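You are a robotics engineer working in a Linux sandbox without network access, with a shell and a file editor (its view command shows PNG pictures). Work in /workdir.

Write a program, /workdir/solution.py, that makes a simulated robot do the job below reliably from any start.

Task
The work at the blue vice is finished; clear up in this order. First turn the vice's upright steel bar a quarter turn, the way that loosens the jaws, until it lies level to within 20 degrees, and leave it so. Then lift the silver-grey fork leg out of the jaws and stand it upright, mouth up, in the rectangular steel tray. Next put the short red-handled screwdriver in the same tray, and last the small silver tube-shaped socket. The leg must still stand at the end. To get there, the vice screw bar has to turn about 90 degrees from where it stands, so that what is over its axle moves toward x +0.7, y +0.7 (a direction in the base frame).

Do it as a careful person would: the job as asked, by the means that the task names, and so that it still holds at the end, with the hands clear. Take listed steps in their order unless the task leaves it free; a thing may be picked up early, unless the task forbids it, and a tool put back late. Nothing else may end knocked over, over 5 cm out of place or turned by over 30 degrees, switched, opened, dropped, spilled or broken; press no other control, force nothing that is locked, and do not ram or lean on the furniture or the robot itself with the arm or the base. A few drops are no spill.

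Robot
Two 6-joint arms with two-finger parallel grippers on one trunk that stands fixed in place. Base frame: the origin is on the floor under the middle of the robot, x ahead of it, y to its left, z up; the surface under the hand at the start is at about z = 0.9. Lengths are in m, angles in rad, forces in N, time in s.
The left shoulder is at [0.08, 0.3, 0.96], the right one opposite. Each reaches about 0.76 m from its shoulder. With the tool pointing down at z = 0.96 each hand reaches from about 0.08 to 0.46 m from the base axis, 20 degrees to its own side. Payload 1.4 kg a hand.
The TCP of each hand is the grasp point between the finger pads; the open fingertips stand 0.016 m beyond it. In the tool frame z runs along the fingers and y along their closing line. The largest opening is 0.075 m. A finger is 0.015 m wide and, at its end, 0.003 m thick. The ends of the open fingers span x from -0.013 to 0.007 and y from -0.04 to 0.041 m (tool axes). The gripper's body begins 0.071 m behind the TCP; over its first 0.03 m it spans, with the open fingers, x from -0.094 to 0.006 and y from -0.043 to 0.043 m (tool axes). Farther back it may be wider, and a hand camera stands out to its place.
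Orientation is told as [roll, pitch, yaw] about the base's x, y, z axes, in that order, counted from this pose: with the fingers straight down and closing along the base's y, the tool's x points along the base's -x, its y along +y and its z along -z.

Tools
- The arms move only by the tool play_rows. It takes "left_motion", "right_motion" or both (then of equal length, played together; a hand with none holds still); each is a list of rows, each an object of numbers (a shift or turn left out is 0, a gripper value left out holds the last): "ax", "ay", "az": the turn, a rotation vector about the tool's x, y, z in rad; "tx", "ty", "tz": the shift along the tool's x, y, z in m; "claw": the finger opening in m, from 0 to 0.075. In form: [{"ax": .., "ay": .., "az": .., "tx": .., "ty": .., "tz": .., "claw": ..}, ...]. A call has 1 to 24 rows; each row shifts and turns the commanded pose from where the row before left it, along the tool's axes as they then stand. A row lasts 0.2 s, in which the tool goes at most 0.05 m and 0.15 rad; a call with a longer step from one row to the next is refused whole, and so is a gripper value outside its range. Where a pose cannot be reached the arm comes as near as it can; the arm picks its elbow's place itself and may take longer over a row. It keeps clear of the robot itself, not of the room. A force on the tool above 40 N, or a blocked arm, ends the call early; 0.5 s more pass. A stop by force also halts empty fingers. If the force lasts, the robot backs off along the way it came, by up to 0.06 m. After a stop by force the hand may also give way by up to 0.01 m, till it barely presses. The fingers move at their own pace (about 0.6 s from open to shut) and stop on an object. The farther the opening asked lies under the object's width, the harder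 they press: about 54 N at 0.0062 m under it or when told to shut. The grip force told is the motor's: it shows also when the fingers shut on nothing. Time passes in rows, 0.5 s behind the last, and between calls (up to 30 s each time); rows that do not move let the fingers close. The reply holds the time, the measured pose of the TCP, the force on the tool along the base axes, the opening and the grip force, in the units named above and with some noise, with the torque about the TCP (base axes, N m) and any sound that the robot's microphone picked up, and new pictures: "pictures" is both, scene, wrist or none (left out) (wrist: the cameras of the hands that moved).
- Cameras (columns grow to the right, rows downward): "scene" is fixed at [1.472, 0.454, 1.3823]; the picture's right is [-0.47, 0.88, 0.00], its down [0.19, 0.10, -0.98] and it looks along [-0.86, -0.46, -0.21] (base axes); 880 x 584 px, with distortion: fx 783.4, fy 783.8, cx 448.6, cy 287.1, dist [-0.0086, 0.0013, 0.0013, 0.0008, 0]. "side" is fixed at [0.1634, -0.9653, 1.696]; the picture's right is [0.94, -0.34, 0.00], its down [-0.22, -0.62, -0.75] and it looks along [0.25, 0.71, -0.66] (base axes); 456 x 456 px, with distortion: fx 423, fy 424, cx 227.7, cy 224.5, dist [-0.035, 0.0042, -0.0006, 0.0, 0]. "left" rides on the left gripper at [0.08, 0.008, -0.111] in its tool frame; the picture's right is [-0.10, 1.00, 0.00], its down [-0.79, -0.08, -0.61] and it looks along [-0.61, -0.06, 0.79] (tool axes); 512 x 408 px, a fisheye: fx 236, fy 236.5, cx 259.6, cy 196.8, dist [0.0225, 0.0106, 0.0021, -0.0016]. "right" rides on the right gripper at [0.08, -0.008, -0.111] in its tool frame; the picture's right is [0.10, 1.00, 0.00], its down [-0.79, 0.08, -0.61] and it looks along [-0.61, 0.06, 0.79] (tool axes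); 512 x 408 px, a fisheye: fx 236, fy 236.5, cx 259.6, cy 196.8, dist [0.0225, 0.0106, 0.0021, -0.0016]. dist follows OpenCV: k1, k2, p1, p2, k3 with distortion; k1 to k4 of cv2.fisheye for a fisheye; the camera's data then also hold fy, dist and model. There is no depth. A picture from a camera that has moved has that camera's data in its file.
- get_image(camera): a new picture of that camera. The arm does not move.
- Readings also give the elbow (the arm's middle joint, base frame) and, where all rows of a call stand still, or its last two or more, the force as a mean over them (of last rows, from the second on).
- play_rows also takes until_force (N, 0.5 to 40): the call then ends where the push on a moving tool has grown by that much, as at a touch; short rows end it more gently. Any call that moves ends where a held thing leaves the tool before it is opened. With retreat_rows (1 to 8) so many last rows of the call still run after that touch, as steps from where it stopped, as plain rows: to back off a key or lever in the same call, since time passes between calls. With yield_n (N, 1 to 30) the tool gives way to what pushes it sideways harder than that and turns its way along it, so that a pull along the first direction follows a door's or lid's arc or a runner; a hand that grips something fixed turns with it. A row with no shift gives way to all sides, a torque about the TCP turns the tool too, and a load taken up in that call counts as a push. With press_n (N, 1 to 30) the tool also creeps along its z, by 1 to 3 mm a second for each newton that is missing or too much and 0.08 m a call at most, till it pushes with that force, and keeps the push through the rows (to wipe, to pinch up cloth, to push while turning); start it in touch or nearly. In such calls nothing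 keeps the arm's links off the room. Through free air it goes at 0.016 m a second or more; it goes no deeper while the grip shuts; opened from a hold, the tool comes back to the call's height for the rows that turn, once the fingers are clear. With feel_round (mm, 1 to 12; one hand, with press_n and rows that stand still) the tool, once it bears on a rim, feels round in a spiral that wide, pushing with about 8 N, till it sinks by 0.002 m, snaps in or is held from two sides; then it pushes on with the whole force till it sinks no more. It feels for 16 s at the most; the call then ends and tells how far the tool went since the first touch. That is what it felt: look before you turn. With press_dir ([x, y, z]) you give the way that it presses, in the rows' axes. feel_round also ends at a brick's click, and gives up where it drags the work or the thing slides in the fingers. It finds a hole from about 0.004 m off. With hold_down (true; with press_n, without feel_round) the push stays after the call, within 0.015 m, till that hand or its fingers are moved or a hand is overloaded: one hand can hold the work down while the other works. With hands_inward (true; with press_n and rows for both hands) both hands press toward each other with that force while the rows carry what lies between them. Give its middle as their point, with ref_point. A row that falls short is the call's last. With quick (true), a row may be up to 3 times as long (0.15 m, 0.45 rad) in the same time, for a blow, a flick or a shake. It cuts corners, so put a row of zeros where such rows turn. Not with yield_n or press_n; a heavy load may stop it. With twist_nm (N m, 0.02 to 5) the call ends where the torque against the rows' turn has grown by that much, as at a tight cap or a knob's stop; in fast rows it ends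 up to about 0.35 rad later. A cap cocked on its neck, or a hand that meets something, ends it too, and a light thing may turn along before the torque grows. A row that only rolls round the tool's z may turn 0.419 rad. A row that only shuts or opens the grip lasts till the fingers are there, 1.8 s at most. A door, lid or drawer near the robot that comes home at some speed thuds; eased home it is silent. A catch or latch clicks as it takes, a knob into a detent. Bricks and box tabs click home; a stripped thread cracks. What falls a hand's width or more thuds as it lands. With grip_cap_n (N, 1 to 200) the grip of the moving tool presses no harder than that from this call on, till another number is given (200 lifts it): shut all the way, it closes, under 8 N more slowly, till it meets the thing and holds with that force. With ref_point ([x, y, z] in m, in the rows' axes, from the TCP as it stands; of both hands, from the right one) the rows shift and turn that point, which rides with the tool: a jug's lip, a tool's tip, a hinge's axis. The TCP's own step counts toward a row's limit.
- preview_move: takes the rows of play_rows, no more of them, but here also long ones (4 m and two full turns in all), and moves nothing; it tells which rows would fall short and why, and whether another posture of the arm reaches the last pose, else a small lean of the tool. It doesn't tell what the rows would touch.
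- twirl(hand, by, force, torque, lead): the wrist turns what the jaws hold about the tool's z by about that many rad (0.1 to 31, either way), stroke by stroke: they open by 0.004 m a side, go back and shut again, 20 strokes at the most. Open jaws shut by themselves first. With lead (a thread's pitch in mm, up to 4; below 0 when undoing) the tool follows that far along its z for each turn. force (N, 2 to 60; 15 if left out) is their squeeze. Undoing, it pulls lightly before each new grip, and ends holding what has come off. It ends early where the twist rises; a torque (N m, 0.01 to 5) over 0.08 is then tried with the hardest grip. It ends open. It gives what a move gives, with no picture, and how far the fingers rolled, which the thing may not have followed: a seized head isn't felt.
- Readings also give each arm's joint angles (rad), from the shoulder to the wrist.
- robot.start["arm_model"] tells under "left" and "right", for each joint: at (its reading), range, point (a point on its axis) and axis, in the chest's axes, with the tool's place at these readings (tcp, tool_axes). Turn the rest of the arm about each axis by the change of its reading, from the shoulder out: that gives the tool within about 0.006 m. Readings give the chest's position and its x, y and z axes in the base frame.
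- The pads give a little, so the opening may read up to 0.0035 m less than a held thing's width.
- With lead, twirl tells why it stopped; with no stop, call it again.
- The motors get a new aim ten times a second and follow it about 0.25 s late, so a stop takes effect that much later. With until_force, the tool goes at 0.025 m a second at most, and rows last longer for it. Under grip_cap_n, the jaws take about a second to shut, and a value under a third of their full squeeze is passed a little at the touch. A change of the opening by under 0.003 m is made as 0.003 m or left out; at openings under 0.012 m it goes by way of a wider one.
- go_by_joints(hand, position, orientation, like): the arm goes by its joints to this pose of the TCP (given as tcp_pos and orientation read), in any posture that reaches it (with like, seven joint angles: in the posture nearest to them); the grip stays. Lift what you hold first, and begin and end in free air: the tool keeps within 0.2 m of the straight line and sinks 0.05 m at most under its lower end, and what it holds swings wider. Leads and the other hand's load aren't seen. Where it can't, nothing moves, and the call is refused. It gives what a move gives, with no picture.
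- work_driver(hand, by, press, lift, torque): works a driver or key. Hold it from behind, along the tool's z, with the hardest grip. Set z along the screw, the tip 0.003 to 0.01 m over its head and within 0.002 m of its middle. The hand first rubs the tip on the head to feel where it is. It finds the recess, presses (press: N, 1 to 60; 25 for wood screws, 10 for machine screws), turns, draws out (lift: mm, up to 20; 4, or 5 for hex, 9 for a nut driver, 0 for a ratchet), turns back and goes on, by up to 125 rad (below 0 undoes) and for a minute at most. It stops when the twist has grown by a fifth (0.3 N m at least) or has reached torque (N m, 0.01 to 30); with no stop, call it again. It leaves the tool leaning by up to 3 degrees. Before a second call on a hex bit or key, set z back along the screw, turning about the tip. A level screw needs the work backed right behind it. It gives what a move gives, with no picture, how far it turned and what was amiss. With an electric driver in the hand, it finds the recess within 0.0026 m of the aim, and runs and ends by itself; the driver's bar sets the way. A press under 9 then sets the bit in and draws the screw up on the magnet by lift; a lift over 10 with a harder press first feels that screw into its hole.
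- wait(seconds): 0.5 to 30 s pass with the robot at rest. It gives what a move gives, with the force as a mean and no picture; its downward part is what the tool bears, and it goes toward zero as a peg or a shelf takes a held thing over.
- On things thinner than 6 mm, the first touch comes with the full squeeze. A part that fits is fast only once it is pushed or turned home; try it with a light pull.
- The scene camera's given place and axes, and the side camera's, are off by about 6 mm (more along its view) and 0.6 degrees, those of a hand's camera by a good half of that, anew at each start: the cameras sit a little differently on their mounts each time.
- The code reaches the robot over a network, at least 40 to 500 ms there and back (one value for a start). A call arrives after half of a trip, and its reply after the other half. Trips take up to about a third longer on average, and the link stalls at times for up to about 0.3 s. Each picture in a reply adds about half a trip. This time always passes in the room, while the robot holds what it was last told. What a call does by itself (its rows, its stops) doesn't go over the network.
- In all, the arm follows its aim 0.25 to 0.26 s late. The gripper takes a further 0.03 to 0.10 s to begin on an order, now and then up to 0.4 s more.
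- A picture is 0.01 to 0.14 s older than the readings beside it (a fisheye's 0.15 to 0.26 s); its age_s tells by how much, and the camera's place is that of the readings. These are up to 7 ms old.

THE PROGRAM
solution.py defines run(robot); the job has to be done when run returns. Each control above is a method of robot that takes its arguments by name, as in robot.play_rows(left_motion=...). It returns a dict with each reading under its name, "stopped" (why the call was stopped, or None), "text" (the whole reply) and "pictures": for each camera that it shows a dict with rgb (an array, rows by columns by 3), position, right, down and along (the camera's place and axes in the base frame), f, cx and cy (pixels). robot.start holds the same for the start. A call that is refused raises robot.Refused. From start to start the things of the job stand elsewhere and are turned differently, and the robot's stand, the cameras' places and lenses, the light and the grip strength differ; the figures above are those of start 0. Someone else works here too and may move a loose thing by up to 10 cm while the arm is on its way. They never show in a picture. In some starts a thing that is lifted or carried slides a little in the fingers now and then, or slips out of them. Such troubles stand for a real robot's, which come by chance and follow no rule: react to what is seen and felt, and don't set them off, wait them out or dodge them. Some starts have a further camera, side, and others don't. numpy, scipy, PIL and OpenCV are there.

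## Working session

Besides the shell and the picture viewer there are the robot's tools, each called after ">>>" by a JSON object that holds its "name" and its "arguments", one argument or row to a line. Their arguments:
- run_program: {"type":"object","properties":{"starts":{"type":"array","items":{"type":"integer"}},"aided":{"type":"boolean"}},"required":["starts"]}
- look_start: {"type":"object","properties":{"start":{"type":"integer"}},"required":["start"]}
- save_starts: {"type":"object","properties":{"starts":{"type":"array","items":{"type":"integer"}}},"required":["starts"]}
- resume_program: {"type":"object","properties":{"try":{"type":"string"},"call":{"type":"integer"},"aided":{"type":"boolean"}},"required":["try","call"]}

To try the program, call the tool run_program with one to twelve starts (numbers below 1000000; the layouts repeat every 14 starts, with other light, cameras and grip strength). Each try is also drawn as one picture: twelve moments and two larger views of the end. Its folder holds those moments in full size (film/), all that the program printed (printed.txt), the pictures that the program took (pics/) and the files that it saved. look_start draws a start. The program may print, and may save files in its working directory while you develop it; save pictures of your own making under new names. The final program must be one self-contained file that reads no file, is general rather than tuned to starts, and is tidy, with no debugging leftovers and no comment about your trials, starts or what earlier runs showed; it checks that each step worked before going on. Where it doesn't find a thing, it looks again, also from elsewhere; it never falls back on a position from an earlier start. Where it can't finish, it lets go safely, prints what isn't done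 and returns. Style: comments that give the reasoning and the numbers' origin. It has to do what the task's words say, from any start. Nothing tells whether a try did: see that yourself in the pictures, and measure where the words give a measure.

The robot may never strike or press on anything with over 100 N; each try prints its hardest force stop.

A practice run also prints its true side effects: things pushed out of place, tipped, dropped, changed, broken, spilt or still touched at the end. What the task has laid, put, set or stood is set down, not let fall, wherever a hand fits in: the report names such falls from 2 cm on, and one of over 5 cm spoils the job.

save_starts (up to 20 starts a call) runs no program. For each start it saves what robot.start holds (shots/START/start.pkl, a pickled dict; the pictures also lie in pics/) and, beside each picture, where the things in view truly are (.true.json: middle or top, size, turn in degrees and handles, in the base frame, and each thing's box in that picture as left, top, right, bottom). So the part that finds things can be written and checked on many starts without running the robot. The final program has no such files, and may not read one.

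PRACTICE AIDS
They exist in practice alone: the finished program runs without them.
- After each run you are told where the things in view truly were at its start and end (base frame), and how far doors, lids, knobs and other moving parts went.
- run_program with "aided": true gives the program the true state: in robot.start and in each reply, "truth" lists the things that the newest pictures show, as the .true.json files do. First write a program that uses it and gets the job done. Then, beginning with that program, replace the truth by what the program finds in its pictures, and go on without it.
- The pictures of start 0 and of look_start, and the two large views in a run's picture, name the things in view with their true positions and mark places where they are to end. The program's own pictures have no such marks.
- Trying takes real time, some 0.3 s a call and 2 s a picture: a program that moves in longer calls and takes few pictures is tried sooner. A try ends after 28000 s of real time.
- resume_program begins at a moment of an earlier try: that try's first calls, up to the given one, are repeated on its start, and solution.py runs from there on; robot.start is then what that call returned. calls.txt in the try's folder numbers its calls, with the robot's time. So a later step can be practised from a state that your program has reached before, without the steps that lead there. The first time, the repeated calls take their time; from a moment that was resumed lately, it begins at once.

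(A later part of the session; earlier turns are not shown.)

View /workdir/tmp/m.jpg

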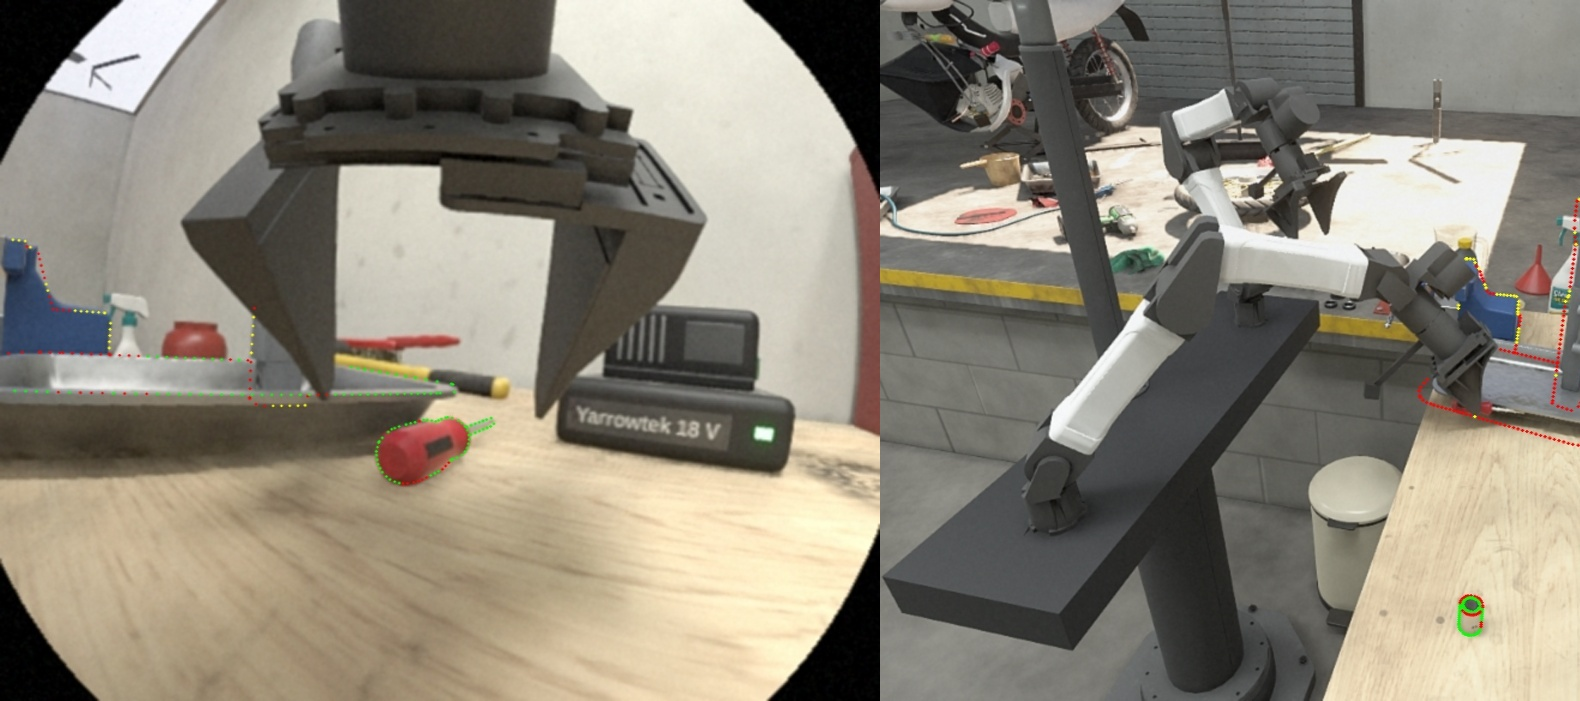

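```bash
cd /workdir && wc -l src/*.py && cat build.sh && cat src/a_geometry.py src/b_vision.py
```

```text
  257 src/a_geometry.py
  175 src/b_vision.py
  155 src/c_arm.py
  220 src/d_sight.py
  140 src/e_motion.py
  125 src/f_job.py
   49 src/g_bar.py
  145 src/h_leg.py
  181 src/i_small.py
   36 src/j_run.py
 1483 total
#!/bin/bash
cd /workdir; cat src/[a-z]_*.py > core.py
if [ "$1" = final ]; then cp core.py solution.py; else cat core.py dbg.py > solution.py; fi
python -c "import ast;ast.parse(open('solution.py').read())"
"""Clear up at the vice: loosen it, stand the fork leg in the tray, put in screwdriver and socket.

The hands truly lie up to 6 degrees and 2 cm from where they are read, so nothing is aimed by the
readings alone.  Simple solid models of the things are fitted to the edges in the pictures, and one
Kalman filter turns these fits into the places of the things and the errors of arms and cameras.
Every step looks again just before it touches anything, and looks afterwards whether it worked.

Units are m, rad and N; only the solid models are written in mm.
"""
import collections
import contextlib
import itertools

import cv2
import numpy as np
from scipy.spatial import ConvexHull
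from scipy.spatial.transform import Rotation

BENCH = 0.9  # height of the work surface, from the robot's data
DEG = np.pi / 180
UP = np.array([0.0, 0.0, 1.0])
TOOL_DOWN = np.diag([-1.0, 1.0, -1.0])  # the tool's axes at roll = pitch = yaw = 0


class GiveUp(Exception):
    """The job can't be finished; the text tells why."""


# ------------------------------------------------------------------------------------- geometry

def turn(vector):
    """Rotation matrix of a rotation vector."""
    return cv2.Rodrigues(np.asarray(vector, float))[0]


def turn_vector(matrix):
    return Rotation.from_matrix(matrix).as_rotvec()


def norm(v):
    return np.linalg.norm(v, axis=-1)


def unit(v):
    return v / norm(v)[..., None]


def bearing(v):
    """Direction of a vector about the vertical."""
    return np.arctan2(v[1], v[0])


def wrap(angle, period=2 * np.pi):
    return (angle + period / 2) % period - period / 2


def tool_axes(heading, tilt, roll=0.0):
    """The fingers swung from straight down by tilt toward heading, then rolled about themselves."""
    return turn([0, 0, heading]) @ turn([0, -tilt, 0]) @ TOOL_DOWN @ turn([0, 0, roll])


class Pose:
    """A place p with axes R (in columns)."""

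    def __init__(self, p=(0, 0, 0), R=np.eye(3)):
        self.p, self.R = np.array(p, float), R

    def __matmul__(self, other):
        return Pose(self.outer(other.p), self.R @ other.R)

    def inverse(self):
        return Pose(-self.p @ self.R, self.R.T)

    def outer(self, points):
        return np.asarray(points, float) @ self.R.T + self.p

    def inner(self, points):
        return (np.asarray(points, float) - self.p) @ self.R

    def shifted(self, shift):
        return Pose(self.p + shift, self.R)

    def backed(self, distance):
        """Moved back along its own z, as a hand is before it reaches in."""
        return self.shifted(-distance * self.R[:, 2])

    def nudged(self, twist):
        """Shifted by twist[:3] and turned about its own origin by twist[3:], in outer axes."""
        return Pose(self.p + twist[:3], turn(twist[3:]) @ self.R)

    def twist_to(self, other):
        return np.r_[other.p - self.p, turn_vector(other.R @ self.R.T)]

    @property
    def yaw(self):
        return bearing(self.R[:, 0])

    @property
    def lean(self):
        return np.arccos(min(self.R[2, 2], 1.0))


def lever(offset):
    """Matrix that carries a twist over to a point at this offset."""
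    carried = np.eye(6)
    carried[:3, 3:] = np.cross(offset, np.eye(3))
    return carried


# --------------------------------------------------------------------------------- solid models

class Shape:
    """A solid made of convex parts, each a colour name with its corner points in mm."""

    def __init__(self, parts):
        self.colours = np.array([colour for colour, _ in parts] + ["none"])
        corners = np.concatenate([points for _, points in parts]) / 1000
        self.middle, self.size = (corners.min(0) + corners.max(0)) / 2, norm(np.ptp(corners, axis=0))
        self.planes, edges = [], []
        for part, (_, points) in enumerate(parts):
            hull = ConvexHull(points / 1000)
            faces = hull.equations
            self.planes.append(np.unique(faces.round(6), axis=0))
            for face, neighbours in enumerate(hull.neighbors):
                for corner, other in enumerate(neighbours):
                    if other > face and faces[face, :3] @ faces[other, :3] < 0.9999:
                        ends = hull.points[np.delete(hull.simplices[face], corner)]
                        edges.append(np.r_[part, ends.ravel(), faces[face], faces[other]])
        self.edges = np.array(edges)

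    def distance(self, points):
        """A lower bound of each point's distance from the solid."""
        return np.min([(points @ e[:, :3].T + e[:, 3]).max(-1) for e in self.planes], axis=0)

    def cast(self, eye, rays):
        """For each part and ray, the multiple of the ray at which it enters the part."""
        depth = np.empty((len(self.planes), len(rays)))
        for part, e in enumerate(self.planes):
            slope = rays @ e[:, :3].T + 1e-12
            at = -(e[:, :3] @ eye + e[:, 3]) / slope
            enter = np.where(slope < 0, at, -np.inf).max(1)
            leave = np.where(slope > 0, at, np.inf).min(1)
            depth[part] = np.where((enter < leave) & (enter > 0), enter, np.inf)
        return depth

    def outline(self, eye, spacing):
        """Points on the visible outlines, spacing rad apart: place, normal, colour in and out."""
        edges = self.edges
        edges = edges[(edges[:, 7:11] @ np.r_[eye, 1]) * (edges[:, 11:] @ np.r_[eye, 1]) < 0]
        lengths = norm(unit(edges[:, 1:4] - eye) - unit(edges[:, 4:7] - eye)) / spacing
        marks = np.r_[0, np.cumsum(lengths)]
        steps = np.arange(0.5, marks[-1])
        index = np.searchsorted(marks, steps) - 1
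        edges, share = edges[index], (steps - marks[index]) / lengths[index]
        part, along = edges[:, 0].astype(int), edges[:, 4:7] - edges[:, 1:4]
        points = edges[:, 1:4] + along * share[:, None]
        normals = unit(np.cross(along, points - eye))
        normals *= np.sign((normals * (edges[:, 7:10] + edges[:, 11:14])).sum(1))[:, None]
        # An edge shows if a ray just inside it meets its own part first and one just outside it
        # meets another colour, no nearer (4 mm allow for parts that touch).
        reach = norm(points - eye)
        aside = normals * reach[:, None] * spacing / 6
        within, without = (self.cast(eye, points - eye + s * aside) for s in (-1, 1))
        behind = self.colours[np.where(np.isfinite(without.min(0)), without.argmin(0), -1)]
        shows = (np.isfinite(within.min(0)) & (within.argmin(0) == part)
                 & (behind != self.colours[part]) & (without.min(0) > 1 - 0.004 / reach))
        return points[shows], normals[shows], self.colours[part][shows], behind[shows]


def box(xs, ys, zs):
    return np.array(list(itertools.product(xs, ys, zs)), float)


def prism(profile, half_width):
    """An (x, z) profile drawn out along y."""
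    return np.array([[x, y, z] for x, z in profile for y in (-half_width, half_width)], float)


def slab(outline, bottom, top):
    return np.array([[x, y, z] for x, y in outline for z in (bottom, top)], float)


def lathe(profile, sides=20):
    """A (z, radius) profile spun about z."""
    angles = np.arange(sides) * 2 * np.pi / sides
    return np.array([[r * np.cos(a), r * np.sin(a), z] for z, r in profile for a in angles])


def lathe_x(profile, sides=14):
    return lathe(profile, sides)[:, [2, 0, 1]]


def padded(points, radius):
    """Corner points grown by a radius, which bevels the edges."""
    ways = np.array([way for way in itertools.product((-1, 0, 1), repeat=3) if np.abs(way).sum() in (1, 2)])
    return (points[:, None] + radius * unit(ways)).reshape(-1, 3)


def rounded(half_x, half_y, radius, steps=7):
    """Outline of a rectangle with round corners."""
    quarter = np.linspace(0, np.pi / 2, steps)
    return np.array([[sx * (half_x - radius + radius * np.cos(a)),
                      sy * (half_y - radius + radius * np.sin(a))]
                     for sx in (-1, 1) for sy in (-1, 1) for a in quarter])


# All sizes are those of the things themselves, measured in calibrated pictures.
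# Vice: the origin is on the bench under the clamped leg, x runs from the bar into the bench.
VICE = Shape([
    ("blue", slab(rounded(63.5, 83.8, 18.5, 4) + [76.8, 0], 0, 13)),
    ("blue", padded(box((36.5, 128.4), (-34, 34), (13, 63.7)), 7)),
    ("blue", padded(prism([(36.5, 63.7), (72, 63.7), (49.6, 118), (36.5, 118)], 34), 7)),
    ("blue", padded(prism([(-30, 33), (-70.7, 33), (-70.7, 64.6), (-48.5, 121), (-30, 121)], 33), 4)),
    ("blue", box((26.7, 44), (-70.6, 70.6), (98, 123.7))),
    ("blue", box((-44, -26.7), (-70.6, 70.6), (98, 123.7))),
    ("steel", box((19, 26.7), (-71, 71), (101, 123.8))),
    ("steel", box((-26.7, -19), (-71, 71), (101, 123.8))),
    ("steel", box((-30, 36), (-21.6, 21.6), (28, 62))),
    ("steel", lathe_x([(-104, 14.5), (-71, 14.5)]) + [0, 0, 46])])
JAW_TOP = 0.124
SLIDE_TOP = 0.062  # the clamped leg stands on the vice's slide
AXLE = np.array([-0.093, 0.0, 0.046])  # middle of the bar, in the vice's frame

BAR = Shape([("steel", lathe([(s * 14, 4.7), (s * 73, 4.7)], 12)) for s in (-1, 1)]
            + [("steel", lathe([(s * 71, 4.7), (s * 75, 6.2), (s * 83, 1)], 12)) for s in (-1, 1)])

# Leg: the origin is the grip point, on the round tube between the upper lug and the flare.
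GRIP_HEIGHT = 0.255
LEG = Shape([("steel", part - [0, 0, 1000 * GRIP_HEIGHT]) for part in (
    slab(rounded(19.4, 19.4, 4.2, 2), 0, 181),
    lathe([(181, 19), (264, 19)], 24),
    lathe([(264, 19), (291, 24.5), (324, 24.5)], 24),
    lathe_x([(-7, 7.8), (7, 7.8)]) + [0, 30, 227.3],
    lathe_x([(-7, 5.8), (7, 5.8)]) + [0, -36, 92.5],
    lathe_x([(-7, 5.8), (7, 5.8)]) + [0, -36, 156],
    box((-4, 4), (0, 31), (221.4, 233.4)),
    box((-4, 4), (-33.6, 0), (92.5, 156.7)))])

# Tray: only the rim's outer edge is modelled; the origin is on the bench, x is the short way.
TRAY_RIM, TRAY_FLOOR = np.array([0.1025, 0.1405]), np.array([0.0765, 0.1145])  # half sizes
TRAY_CORNER, FLOOR_HEIGHT, RIM_HEIGHT = 0.035, 0.004, 0.033
TRAY = Shape([("grey", 1000 * slab(rounded(*TRAY_RIM, TRAY_CORNER), RIM_HEIGHT - 0.002, RIM_HEIGHT))])

# Screwdriver: the origin is in the middle of the handle, x runs to the tip.
DRIVER = Shape([("red", lathe_x([(-28, 6), (-25, 10.5), (-19, 12), (0, 12), (14, 9)])),
                ("red", lathe_x([(14, 9), (22, 10.5), (28, 8)])),
                ("steel", lathe_x([(28, 2.5), (82, 2.5)], 8))])

# Socket: the origin is in its middle.  Its side mirrors the bench; the rim and hole show best.
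SOCKET = Shape([("steel", lathe([(-16, 11.5), (15, 11.5)])),
                ("grey", lathe([(15, 11.5), (16, 11.5)])),
                ("dark", lathe([(16, 8.5), (16.2, 8.5)]))])

# The wide open fingers in the tool's frame, as cross-sections at the tip and 24 and 51 mm from it.
FINGER_SECTIONS = [box((-5.5, 7), (37.5, 40.6), [16]), box((-18, 7), (37.5, 45.5), [-8]),
                   box((-39, 7), (37.5, 56.3), [-35])]
FINGERS = Shape([("dark", np.concatenate(FINGER_SECTIONS[i:i + 2]) * [1, s, 1]) for i in (0, 1) for s in (-1, 1)])


# --------------------------------------------------------------------------------------- vision

def sample(image, pixels):
    """The image's values at sub-pixel places (cv2.remap wants them as a narrow 2-D block)."""
    flat = np.asarray(pixels, np.float32).reshape(-1, 2)
    block = np.resize(flat, (len(flat) // 256 + 1, 256, 2))
    values = cv2.remap(image, block[..., 0], block[..., 1], cv2.INTER_LINEAR,
                       borderMode=cv2.BORDER_REPLICATE)
    return values.reshape((-1,) + image.shape[2:])[:len(flat)].reshape(pixels.shape[:-1] + image.shape[2:])


CUES = ("blue", "grey", "red", "dark")


class Picture:
    """One camera picture with its lens and its colour cues."""

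    def __init__(self, camera, data):
        self.camera = camera
        axes = np.array([data["right"], data["down"], data["along"]], float).T
        self.told_pose = Pose(data["position"], Rotation.from_matrix(axes).as_matrix())
        self.focal = np.array([data["f"], data.get("fy", data["f"])])
        self.centre = np.array([data["cx"], data["cy"]])
        self.dist = np.array(data.get("dist", np.zeros(5)), float)
        self.fisheye = data.get("model") == "fisheye"
        self.rgb = cv2.GaussianBlur(np.asarray(data["rgb"], np.float32), (0, 0), 0.5)
        # Ratios of colours don't depend on the light; the 12 keeps grain in the dark harmless.
        # log(blue / red) is about -0.35 on the bench's wood, 0 on steel and over 0.6 on the vice.
        red, green, blue = np.log(cv2.GaussianBlur(self.rgb, (0, 0), 0.6) + 12).transpose(2, 0, 1)
        self.cues = np.dstack([np.clip((blue - red - 0.3) / 0.35, 0, 1),
                               np.clip((blue - red) / 0.35, -2, 0.6),
                               np.clip((red - green - 0.35) / 0.4, 0, 1),
                               -(red + green + blue) / 3])

    def project(self, points):
        """Pixels of points given in the camera's frame."""
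        k = self.dist
        if self.fisheye:
            radius = norm(points[..., :2]) + 1e-12
            angle = np.arctan2(radius, points[..., 2])
            bent = angle * np.polyval(np.r_[k[3::-1], 1], angle ** 2)
            return points[..., :2] * (bent / radius)[..., None] * self.focal + self.centre
        x, y = np.moveaxis(np.clip(points[..., :2] / np.maximum(points[..., 2:], 1e-6), -1.2, 1.2), -1, 0)
        r2 = x * x + y * y
        gain = 1 + r2 * (k[0] + r2 * (k[1] + r2 * k[4]))
        return np.stack([x * gain + 2 * k[2] * x * y + k[3] * (r2 + 2 * x * x),
                         y * gain + 2 * k[3] * x * y + k[2] * (r2 + 2 * y * y)], -1) * self.focal + self.centre

    def ray(self, pixel):
        """Direction of a pixel in the camera's frame: the projection, undone by iteration."""
        ideal = (np.asarray(pixel, float) - self.centre) / self.focal
        for _ in range(6):
            r = norm(ideal)
            ray = np.r_[ideal * np.sinc(r / np.pi), np.cos(r)] if self.fisheye else np.r_[ideal, 1]
            ideal = ideal + (pixel - self.project(ray)) / self.focal
        return unit(ray)

    def contains(self, pixels):
        inside = ((pixels > 4) & (pixels < np.array(self.rgb.shape[1::-1]) - 5)).all(-1)
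        if self.fisheye:  # its image circle ends 65 degrees off the axis
            inside &= norm((pixels - self.centre) / self.focal) < 1.135
        return inside

    def blobs(self, cue):
        """Middle pixel and area of each patch of that colour, the largest first."""
        mask = (self.cues[..., CUES.index(cue)] > 0.5).astype(np.uint8)
        mask = cv2.morphologyEx(mask, cv2.MORPH_CLOSE, np.ones((5, 5), np.uint8))
        _, _, stats, middles = cv2.connectedComponentsWithStats(mask)
        return sorted(zip(middles[1:], stats[1:, cv2.CC_STAT_AREA]), key=lambda blob: -blob[1])


class EdgeFit:
    """The twist that lays a shape's outline on the edges of a picture.

    prior is the twist's covariance and hidden tells which points of the room the camera can't see.
    share is the part of the visible outline that found its edge, count the number of those points.
    """

    def __init__(self, picture, camera, shape, pose, prior, hidden):
        self.picture, self.camera, self.shape, self.pose = picture, camera, shape, pose
        self.prior, self.hidden = prior, hidden
        self.twist, self.covariance = np.zeros(6), prior
        self.share, self.count, self.visible = 0.0, 0, 0
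        # About a hundred points round the thing, but none closer than the blur of the lens.
        scale = picture.focal[0] / norm(pose.outer(shape.middle) - camera.p)
        self.spacing = np.clip(shape.size * scale / 50, 1.5, 5.0)
        self.widest = np.clip(shape.size * scale / 12, 1.5, 6.0)
        self.tolerance = np.clip(0.001 * scale, 1.0, 2.0)  # px; the models are good to 1 mm
        if self.trace(2 * self.spacing):
            self.search()
            for radius in (min(self.widest + 1, 4), min(self.widest + 1, 3), 2.5, 2):
                self.share, self.count = 0.0, 0
                if self.trace(self.spacing):
                    self.refine(max(radius, 1.5 * self.tolerance))

    def pixels(self, twist, points):
        return self.picture.project((self.camera.inverse() @ self.pose.nudged(twist)).outer(points))

    def trace(self, spacing):
        """Work out the visible outline at the present twist; False if there is next to none."""
        pose = self.pose.nudged(self.twist)
        eye = pose.inner(self.camera.p)
        points, normals, inside, outside = self.shape.outline(eye, spacing / self.picture.focal[0])
        keep = self.picture.contains(self.pixels(self.twist, points)) & ~self.hidden(pose.outer(points))
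        self.visible = keep.sum()
        if self.visible < 8:
            return False
        self.points, normals, inside, outside = points[keep], normals[keep], inside[keep], outside[keep]
        self.at = self.pixels(self.twist, self.points)
        self.across = unit(self.pixels(self.twist, self.points + 1e-4 * normals) - self.at)
        # The cue that should fall off across each edge; all zero where only a contrast is expected.
        self.expect = (inside[:, None] == CUES) * 1.0
        self.expect[outside == "blue"] = [-1, 0, 0, 0]
        return True

    def evidence(self, step):
        """How well the step of the cues from inside to outside agrees with the expected one."""
        return np.where(self.expect.any(1), np.clip((step * self.expect).sum(-1), -1, 1),
                        np.minimum(np.abs(step).sum(-1), 0.5))

    def search(self):
        """Try random twists from the prior, then ever closer to the best ones on ever finer edges."""
        rng = np.random.default_rng(0)
        root = np.linalg.cholesky(self.prior)
        best, spread = np.zeros((1, 6)), 1.0
        for scale, tries in zip(np.geomspace(self.widest, 1.2, 5), (1200, 500, 400, 300, 300)):
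            draws = best[rng.integers(len(best), size=tries)] + spread * rng.normal(size=(tries, 6))
            draws[:len(best)] = best
            twists = draws @ root.T
            turned = self.points @ (Rotation.from_rotvec(twists[:, 3:]).as_matrix() @ self.pose.R).transpose(0, 2, 1)
            at = self.picture.project(self.camera.inner(turned + self.pose.p + twists[:, None, :3]))
            cues = cv2.GaussianBlur(self.picture.cues, (0, 0), 0.6 * scale)
            step = sample(cues, at - scale * self.across) - sample(cues, at + scale * self.across)
            score = (self.evidence(step) * self.picture.contains(at)).sum(1) - 0.2 * (draws ** 2).sum(1)
            best, spread = draws[np.argsort(-score)[:12]], spread * 0.45
        self.twist = root @ best[0]

    def find_edges(self, radius):
        """The best edge within radius px across each outline point, and how clear it is (0 to 1)."""
        offsets = np.arange(-round(2 * radius) - 4, round(2 * radius) + 5) / 2
        line = self.at[:, None] + offsets[:, None] * self.across[:, None]
        along = self.across[:, None, ::-1] * [-1.2, 1.2]
        rgb, cues = (np.mean([sample(image, line + k * along) for k in (-1, 0, 1)], axis=0)
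                     for image in (self.picture.rgb, self.picture.cues))
        contrast = 2 * norm(rgb[:, 6:-2] - rgb[:, 2:-6]) / (rgb[:, 6:-2] + rgb[:, 2:-6] + 60).mean(2)
        agrees = self.evidence((cues[:, :-8] - cues[:, 8:]).swapaxes(0, 1)).T
        agrees = np.where(self.expect.any(1)[:, None], np.clip(agrees / 0.35, 0, 1.3), 0.8)
        offsets = offsets[5:-5]
        before, here, after = contrast[:, :-2], contrast[:, 1:-1], contrast[:, 2:]
        clear = ((here >= before) & (here > after)) * np.minimum(here / 0.25, 1) * agrees[:, 1:-1]
        pick = np.arange(len(clear)), (clear * np.exp(-(offsets / radius) ** 2)).argmax(1)
        peak = 0.25 * (before - after)[pick] / np.minimum((before - 2 * here + after)[pick], -1e-6)
        found = self.at + (offsets[pick[1]] + np.clip(peak, -0.5, 0.5))[:, None] * self.across
        return found, np.minimum(clear[pick], 1) * (clear[pick] > 0.3)

    def refine(self, radius):
        """Least squares on the distances to the found edges, with outliers weighted down."""
        found, clear = self.find_edges(radius)

        def misses(twist):
            return ((self.pixels(twist, self.points) - found) * self.across).sum(1)

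        stiffness = np.linalg.inv(self.prior)
        for _ in range(4):
            miss = misses(self.twist)
            slopes = np.array([misses(self.twist + 1e-5 * e) - miss for e in np.eye(6)]) / 1e-5
            # An edge is good to half the tolerance, but neighbours err alike, so it counts as 1.5.
            weights = clear / (1 + (miss / (0.3 * radius)) ** 2) / (1.5 * self.tolerance) ** 2
            self.covariance = np.linalg.inv((slopes * weights) @ slopes.T + stiffness)
            self.twist = self.twist - self.covariance @ (slopes @ (weights * miss) + stiffness @ self.twist)
        self.agreeing = (clear > 0) & (np.abs(misses(self.twist)) < self.tolerance)
        self.count = self.agreeing.sum()
        self.share = self.count / self.visible
```

```bash
cd /workdir && cat src/c_arm.py src/d_sight.py
```

```text
# ----------------------------------------------------------------------------------- kinematics

JOINTS = [0, 1, 3, 4, 5, 6]  # the third of the seven told joints is fixed


class Chain:
    """One arm's kinematics, from robot.start["arm_model"]."""

    def __init__(self, start, side):
        model = start["arm_model"][side]
        chest = Pose(start["chest position"], Rotation.from_matrix(np.transpose(start["chest axes"])).as_matrix())
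        self.zero = np.array(model["at"])[JOINTS]
        self.low, self.high = np.array(model["range"])[JOINTS].T
        self.points = chest.outer(np.array(model["point"])[JOINTS])
        self.axes = unit(np.array(model["axis"])[JOINTS] @ chest.R.T)
        self.tool = chest @ Pose(model["tcp"], Rotation.from_matrix(np.transpose(model["tool_axes"])).as_matrix())

    def forward(self, q):
        """The tool's pose, a point on each joint's axis, and the tool's twist per joint angle."""
        p, R = np.zeros(3), np.eye(3)
        points, axes = np.empty((6, 3)), np.empty((6, 3))
        for i in range(6):
            points[i], axes[i] = p + R @ self.points[i], R @ self.axes[i]
            R = R @ turn(self.axes[i] * (q[i] - self.zero[i]))
            p = points[i] - R @ self.points[i]
        tool = Pose(p, R) @ self.tool
        return tool, points, np.c_[np.cross(axes, tool.p - points), axes].T

    def solve(self, pose, q, offsets, margin=0.04):
        """Joint readings near q that give this pose, margin rad inside their ranges, or None."""
        scale = np.array([1, 1, 1, 0.2, 0.2, 0.2])  # a rad weighs as much as the hand is long
        for _ in range(40):
            tool, _, slopes = self.forward(q + offsets)
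            miss, slopes = tool.twist_to(pose) * scale, slopes * scale[:, None]
            if norm(miss) < 2e-4:
                return q
            step = np.linalg.solve(slopes.T @ slopes + 1e-4 * np.eye(6), slopes.T @ miss)
            q = np.clip(q + step * min(1, 0.4 / np.abs(step).max()), self.low + margin, self.high - margin)
        return None

    def balls(self, q, opening):
        """Centres and radii of balls that cover fingers, palm, wrist, camera and both links."""
        tool, points, _ = self.forward(q)
        hand = hand_balls(opening)
        links = np.r_[np.linspace(points[1], points[2], 6), np.linspace(points[2], points[3], 7)]
        return np.r_[tool.outer(hand[:, :3]), links], np.r_[hand[:, 3], np.full(len(links), 0.045)]


# (x, y, z, radius) in the tool's frame, from the gripper's data; a finger's y counts from its pad.
FINGER_BALLS = [(-0.001, 0.002, 0.009, 0.009), (-0.003, 0.003, -0.004, 0.011), (-0.007, 0.005, -0.020, 0.015),
                (-0.012, 0.012, -0.043, 0.022), (-0.040, 0.012, -0.048, 0.022), (-0.070, 0.012, -0.055, 0.020)]
HAND_BALLS = ([(x, y, -0.080, 0.025) for x in (-0.016, -0.072) for y in (-0.028, 0, 0.028)]
              + [(-0.044, 0, -0.120, 0.034), (-0.044, 0, -0.166, 0.040), (-0.100, 0, -0.166, 0.040),
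                 (-0.044, 0, -0.205, 0.042), (0.030, 0, -0.122, 0.010), (0.058, 0, -0.122, 0.010),
                 (0.090, 0, -0.122, 0.020)])


def hand_balls(opening):
    return np.array([(x, s * (opening / 2 + y), z, r) for s in (-1, 1) for x, y, z, r in FINGER_BALLS] + HAND_BALLS)


# --------------------------------------------------------------------------------------- belief

def spread(shift, angle):
    """Standard deviations of a twist; each of the two may be one number or three."""
    return np.r_[np.broadcast_to(shift, 3), np.broadcast_to(angle, 3)]


class Belief:
    """One Kalman filter over the errors of all frames: hands, cameras and things.

    A frame rides on a parent (or on the room) at a nominal pose, which its six errors correct.
    A hand's nominal pose comes from its joint readings, corrected by the joints' offsets.
    """

    # Wrist joints are read some 2 degrees off, the big ones under 1, and the arm's foot 7 mm.
    ARM_ERRORS = np.r_[np.array([0.8, 0.8, 0.8, 2.2, 2.2, 2.2]) * DEG, [0.008] * 3]
    # What is left over changes with the posture.
    POSTURE_ERROR = spread(0.0025, 0.35 * DEG)
    # A fit's own bias: the solid models are simpler than the things.
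    FIT_ERROR = spread(0.0006, 0.12 * DEG)

    def __init__(self):
        self.x, self.P = np.zeros(0), np.zeros((0, 0))
        self.slots, self.frames, self.arms = {}, {}, {}

    def __getitem__(self, name):
        return self.x[self.slots[name]]

    def snapshot(self):
        return self.x.copy(), self.P.copy(), dict(self.slots), dict(self.frames)

    def restore(self, snapshot):
        self.x, self.P, self.slots, self.frames = (part.copy() for part in snapshot)

    def forget(self, name, sigma):
        """Start these errors afresh at zero, unrelated to all others."""
        if name not in self.slots:
            self.slots[name] = slice(len(self.x), len(self.x) + len(sigma))
            self.x, self.P = np.pad(self.x, (0, len(sigma))), np.pad(self.P, (0, len(sigma)))
        self.fade(name, 0.0, sigma)

    def fade(self, name, kept, sigma):
        """Keep only a part of these errors; the rest is drawn anew."""
        slot = self.slots[name]
        self.x[slot] *= kept
        self.P[slot] *= kept
        self.P[:, slot] *= kept
        self.loosen(name, sigma * np.sqrt(1 - kept ** 2))

    def loosen(self, name, sigma):
        self.P[self.slots[name], self.slots[name]] += np.diag(np.square(sigma))

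    def add_arm(self, arm):
        self.arms[arm.side] = arm
        self.forget(arm.side + " arm", self.ARM_ERRORS)
        self.forget(arm.side, self.POSTURE_ERROR)

    def place(self, name, pose, sigma, parent=None):
        self.frames[name] = parent, pose
        self.forget(name, sigma)

    def pose(self, name):
        if name in self.arms:
            return self.arms[name].true_pose(self.arms[name].q)
        parent, nominal = self.frames[name]
        return self.pose(parent) @ nominal.nudged(self[name]) if parent else nominal.nudged(self[name])

    def slopes(self, name, point):
        """The twist of a frame about a point, per unit of each error."""
        slopes = np.zeros((6, len(self.x)))
        slopes[:, self.slots[name]] = np.eye(6)
        parent = None if name in self.arms else self.frames[name][0]
        if name in self.arms:
            arm = self.arms[name]
            slopes[:, self.slots[name + " arm"]] = np.c_[arm.chain.forward(arm.q)[2], np.eye(6, 3)]
        elif parent:
            slopes = np.kron(np.eye(2), self.pose(parent).R) @ slopes
        slopes = lever(point - self.pose(name).p) @ slopes
        return slopes + self.slopes(parent, point) if parent else slopes

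    def relative(self, name, camera):
        """Slopes and covariance of the twist of a frame as a camera sees it."""
        point = self.pose(name).p
        slopes = self.slopes(name, point) - self.slopes(camera, point)
        return slopes, slopes @ self.P @ slopes.T + np.diag(self.FIT_ERROR ** 2)

    def update(self, name, camera, fit):
        """Share a fit's twist out among all the errors that could have caused it."""
        slopes, prior = self.relative(name, camera)
        gain = self.P @ slopes.T @ np.linalg.inv(prior)
        self.x += gain @ fit.twist
        self.P -= gain @ (prior - fit.covariance) @ gain.T


# ------------------------------------------------------------------------------- finding things

SHAPES = {"vice": VICE, "bar": BAR, "leg": LEG, "tray": TRAY, "screwdriver": DRIVER, "socket": SOCKET}
REST_HEIGHT = {"screwdriver": 0.012, "socket": 0.016}  # of their middles
# A fit is trusted when this share of the visible outline, and this many points, lie on edges.
TRUSTED = {"vice": (0.55, 30), "bar": (0.45, 14), "leg": (0.55, 20), "tray": (0.6, 35),
           "screwdriver": (0.55, 20), "socket": (0.5, 20)}
BAR_PLAY = spread((0.0015, 0.0003, 0.0003), (6 * DEG, 0.001, 0.001))  # it screws out 1.5 mm as it turns


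def beyond_rim(points):
    """How far points in the tray's frame lie outside its outline, seen from above (inside: < 0)."""
    corner = np.abs(points[..., :2]) - (TRAY_RIM - TRAY_CORNER)
    return norm(np.maximum(corner, 0)) + np.minimum(corner.max(-1), 0) - TRAY_CORNER


def on_bench(shift, yaw):
    """Standard deviations of a thing that rests on the level bench."""
    return spread((shift, shift, 0.0007), (0.15 * DEG, 0.15 * DEG, yaw))


def votes(fits):
    """How strongly the pictures speak for a place (> 0); clutter alone gives a share of some 0.4."""
    return sum((fit.share - 0.4) * np.sqrt(fit.visible) for fit in fits if fit.visible >= 15)


def seen(fits):
    return any(fit.trusted for fit in fits) and votes(fits) > 0


class Sight:
    """Takes pictures and feeds what they show into the belief."""

    def __init__(self, robot, belief):
        self.robot, self.belief = robot, belief
        self.fixed = [camera for camera in ("scene", "side") if camera in robot.start["pictures"]]

    def take(self, camera):
        if camera in self.fixed:
            reply = self.robot.get_image(camera=camera)
        else:
            reply = self.belief.arms[camera].rest(pictures="wrist")
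        return self.register(Picture(camera, reply["pictures"][camera]))

    def register(self, picture):
        """Give the picture's camera its frame, with the mounting errors that the robot's data tell."""
        name, arm = picture.camera + " camera", self.belief.arms.get(picture.camera)
        if name not in self.belief.frames:
            self.belief.forget(name, spread(0.0035, 0.45 * DEG) if arm else spread(0.007, 0.6 * DEG))
        if arm:
            self.belief.frames[name] = arm.side, arm.chain.forward(arm.q)[0].inverse() @ picture.told_pose
        else:
            self.belief.frames[name] = None, picture.told_pose
        return picture

    def camera(self, picture):
        return self.belief.pose(picture.camera + " camera")

    def hidden(self, picture, points, name):
        """Which points lie behind an arm or a large thing, other than the one that is looked at."""
        eye = self.camera(picture).p
        reach, rays = norm(points - eye), unit(points - eye)
        hidden = np.zeros(len(points), bool)
        for arm in self.belief.arms.values():
            for centre, radius in zip(*arm.balls(arm.q)):
                if norm(centre - eye) > radius + 0.025:  # the others are the camera itself
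                    along = rays @ (centre - eye)
                    hidden |= (along > 0) & (along < reach) & (norm(centre - eye) ** 2 - along ** 2 < radius ** 2)
        for other in {"vice", "leg", "tray"} & set(self.belief.frames) - {name}:
            shape, pose = SHAPES[other], self.belief.pose(other)
            aside = norm(np.cross(rays, pose.outer(shape.middle) - eye))
            near = np.flatnonzero((aside < shape.size / 2) & ~hidden)
            if other == "tray":  # it is open at the top
                near = near[beyond_rim(pose.inner(points[near])) > 0]
            hidden[near] = shape.cast(pose.inner(eye), (points[near] - eye) @ pose.R).min(0) < 0.99
        return hidden

    def fit(self, picture, name):
        prior = self.belief.relative(name, picture.camera + " camera")[1]
        fit = EdgeFit(picture, self.camera(picture), SHAPES[name], self.belief.pose(name), prior,
                      lambda points: self.hidden(picture, points, name))
        share, count = TRUSTED[name]
        # 30 is far beyond chance for a chi-square of six degrees of freedom.
        fit.trusted = fit.share >= share and fit.count >= count and fit.twist @ np.linalg.solve(prior, fit.twist) < 30
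        return fit

    def track(self, picture, name):
        """Fit a thing where it is believed to be, and learn from the fit if it can be trusted."""
        fit = self.fit(picture, name)
        if fit.trusted:
            self.belief.update(name, picture.camera + " camera", fit)
        return fit

    def calibrate(self, picture):
        """Fix a hand camera's mount by its own open fingers, if they stand out from what is behind."""
        side, hand = picture.camera, self.belief.pose(picture.camera)
        fit = EdgeFit(picture, self.camera(picture), FINGERS, hand, self.belief.relative(side, side + " camera")[1],
                      lambda points: hand.inner(points)[:, 2] < -0.03)  # the model's cut is no edge
        if fit.share > 0.7:
            self.belief.update(side, side + " camera", fit)
        return fit.share > 0.7

    def discover(self, pictures, name):
        """Search whole pictures for a thing; if they show it, its old place is forgotten."""
        guesses = {"vice": self.guess_vice, "bar": self.guess_bar, "tray": self.guess_tray,
                   "screwdriver": self.guess_driver, "socket": self.guess_socket}[name]
        before, found = self.belief.snapshot(), []
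        for picture in pictures:
            for guess in list(guesses(picture)):
                self.belief.place(name, *guess)
                if name == "vice":
                    self.furnish_vice()
                fits = [self.track(picture, name)]
                if fits[0].trusted:
                    fits += [self.track(other, name) for other in pictures if other is not picture]
                    found.append((votes(fits), self.belief.snapshot()))
                self.belief.restore(before)
        best, after = max(found, key=lambda entry: entry[0], default=(0, None))
        if best > 0:
            self.belief.restore(after)
        return best > 0

    def resting(self, point, yaw, height):
        """The pose of an origin that lies so high over the bench, or over the tray's floor."""
        return Pose([point[0], point[1], self.floor_at(point) + height], turn([0, 0, yaw]))

    def furnish_vice(self):
        """The bar stands upright on its axle and the leg is clamped about the jaws' middle."""
        self.belief.place("bar", Pose(AXLE), BAR_PLAY, "vice")
        self.belief.place("leg", Pose((SLIDE_TOP + GRIP_HEIGHT) * UP),
                          spread((0.0005, 0.002, 0.001), (0.3 * DEG, 0.1 * DEG, 0.1 * DEG)), "vice")

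    def on_open_bench(self, points):
        """The vice is bolted to the bench's front left corner; the arms reach 0.9 m at the most."""
        local = self.belief.pose("vice").inner(points)
        return (local[..., 0] > 0) & (local[..., 1] < -0.09) & (norm(points[..., :2]) < 0.95)

    def floor_at(self, point):
        """Height of what a thing rests on there: the tray's floor or the bench."""
        return BENCH + FLOOR_HEIGHT * self.in_tray(point)

    def in_tray(self, point):
        """Whether a point is over the tray, inside its 10 mm wide rim."""
        return "tray" in self.belief.frames and beyond_rim(self.belief.pose("tray").inner(point)) < -0.01

    def patches(self, picture, cue, height, areas):
        """Places at this height over the bench of colour patches whose area (m2) is in that range."""
        camera = self.camera(picture)
        for pixel, area in picture.blobs(cue):
            ray = camera.R @ picture.ray(pixel)
            reach = (BENCH + height - camera.p[2]) / min(ray[2], -1e-3)
            point = camera.p + reach * ray
            if areas[0] < area * (reach / picture.focal[0]) ** 2 < areas[1] and norm(point[:2]) < 1.0:
                yield point

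    def guess_vice(self, picture):
        """A large blue patch, with the bar turned anyhow toward the robot."""
        for point in self.patches(picture, "blue", 0.07, (0.004, 0.05)):
            for yaw in np.arange(-80, 81, 20) * DEG:
                origin = point - turn([0, 0, yaw]) @ [0.035, 0, 0]  # most of the blue is behind the jaws
                yield Pose([origin[0], origin[1], BENCH], turn([0, 0, yaw])), on_bench(0.025, 9 * DEG)

    def guess_bar(self, _):
        """The bar at any angle on its axle."""
        for angle in np.arange(0, 180, 15) * DEG:
            yield Pose(AXLE, turn([-angle, 0, 0])), BAR_PLAY, "vice"

    def guess_driver(self, picture):
        """A red patch as large as the handle is from its end or its side, turned any way."""
        for point in self.patches(picture, "red", 0.012, (0.0002, 0.0022)):
            if self.on_open_bench(point):
                for yaw in np.arange(0, 360, 30) * DEG:
                    yield self.resting(point, yaw, REST_HEIGHT["screwdriver"]), on_bench(0.006, 13 * DEG)

    def plan_view(self, picture, name, cell):
        """The picture laid flat at the height of the tray's rim, which is the socket's too.

        Gives the places, how much greyer and darker than the wood they look, and which are seen.
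        """
        vice, camera = self.belief.pose("vice"), self.camera(picture)
        x, y = np.meshgrid(np.arange(-0.06, 0.5, cell), np.arange(-0.95, 0.2, cell), indexing="ij")
        points = vice.outer(np.dstack([x, y, np.full_like(x, RIM_HEIGHT)]))
        pixels = picture.project(camera.inner(points))
        shown = picture.contains(pixels)
        shown[shown] = ~self.hidden(picture, points[shown], name)
        cues = sample(picture.cues, pixels)
        wood = np.percentile(cues[shown, 1], 20) if shown.any() else 0  # the least grey in sight
        return points, cues[..., 1] - np.float32(wood), cues[..., 3], shown.astype(np.float32)

    def guess_tray(self, picture):
        """The places where a grey rectangle of the tray's size stands out best from the wood."""
        cell = 0.006
        points, grey, _, shown = self.plan_view(picture, "tray", cell)
        grey = (np.clip(grey / 0.7, 0, 1) - 0.6) * shown
        grid = np.dstack(np.meshgrid(*[np.arange(-32, 33) * cell] * 2, indexing="ij"))
        peaks = []
        for yaw in np.arange(0, 180, 10) * DEG:
            beyond = beyond_rim(grid @ turn([0, 0, yaw])[:2, :2])
            within, rim, around = beyond < 0, np.abs(beyond + 0.012) < 0.012, np.abs(beyond - 0.012) < 0.012
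            kernel = rim / rim.sum() + 0.5 * within / within.sum() - around / around.sum()
            score = cv2.filter2D(grey, -1, kernel, borderType=cv2.BORDER_CONSTANT)
            peaks.append((score.max(), np.unravel_index(score.argmax(), score.shape), yaw))
        for score, index, yaw in sorted(peaks, reverse=True)[:3]:
            if score > 0.3:
                axes = turn([0, 0, self.belief.pose("vice").yaw + yaw])
                yield Pose([*points[index][:2], BENCH], axes), on_bench(0.012, 5 * DEG)

    def guess_socket(self, picture):
        """Small spots that are greyer or darker than nearly all that lies 2 cm round them."""
        points, grey, dark, shown = self.plan_view(picture, "socket", 0.003)
        spot = cv2.blur(grey + 0.7 * dark, (4, 4))
        ring = [np.roll(spot, np.round([7 * np.cos(a), 7 * np.sin(a)]).astype(int), (0, 1))
                for a in np.arange(12) * 30 * DEG]
        score = (spot - np.sort(ring, axis=0)[-4]) * cv2.erode(shown, np.ones((7, 7), np.uint8))
        score[~self.on_open_bench(points)] = 0
        peaks = np.argwhere((score == cv2.dilate(score, np.ones((9, 9), np.uint8))) & (score > 0.3))
        for index in sorted(map(tuple, peaks), key=lambda index: -score[index])[:5]:
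            yield self.resting(points[index], 0.0, REST_HEIGHT["socket"]), on_bench(0.004, 0.01)
```

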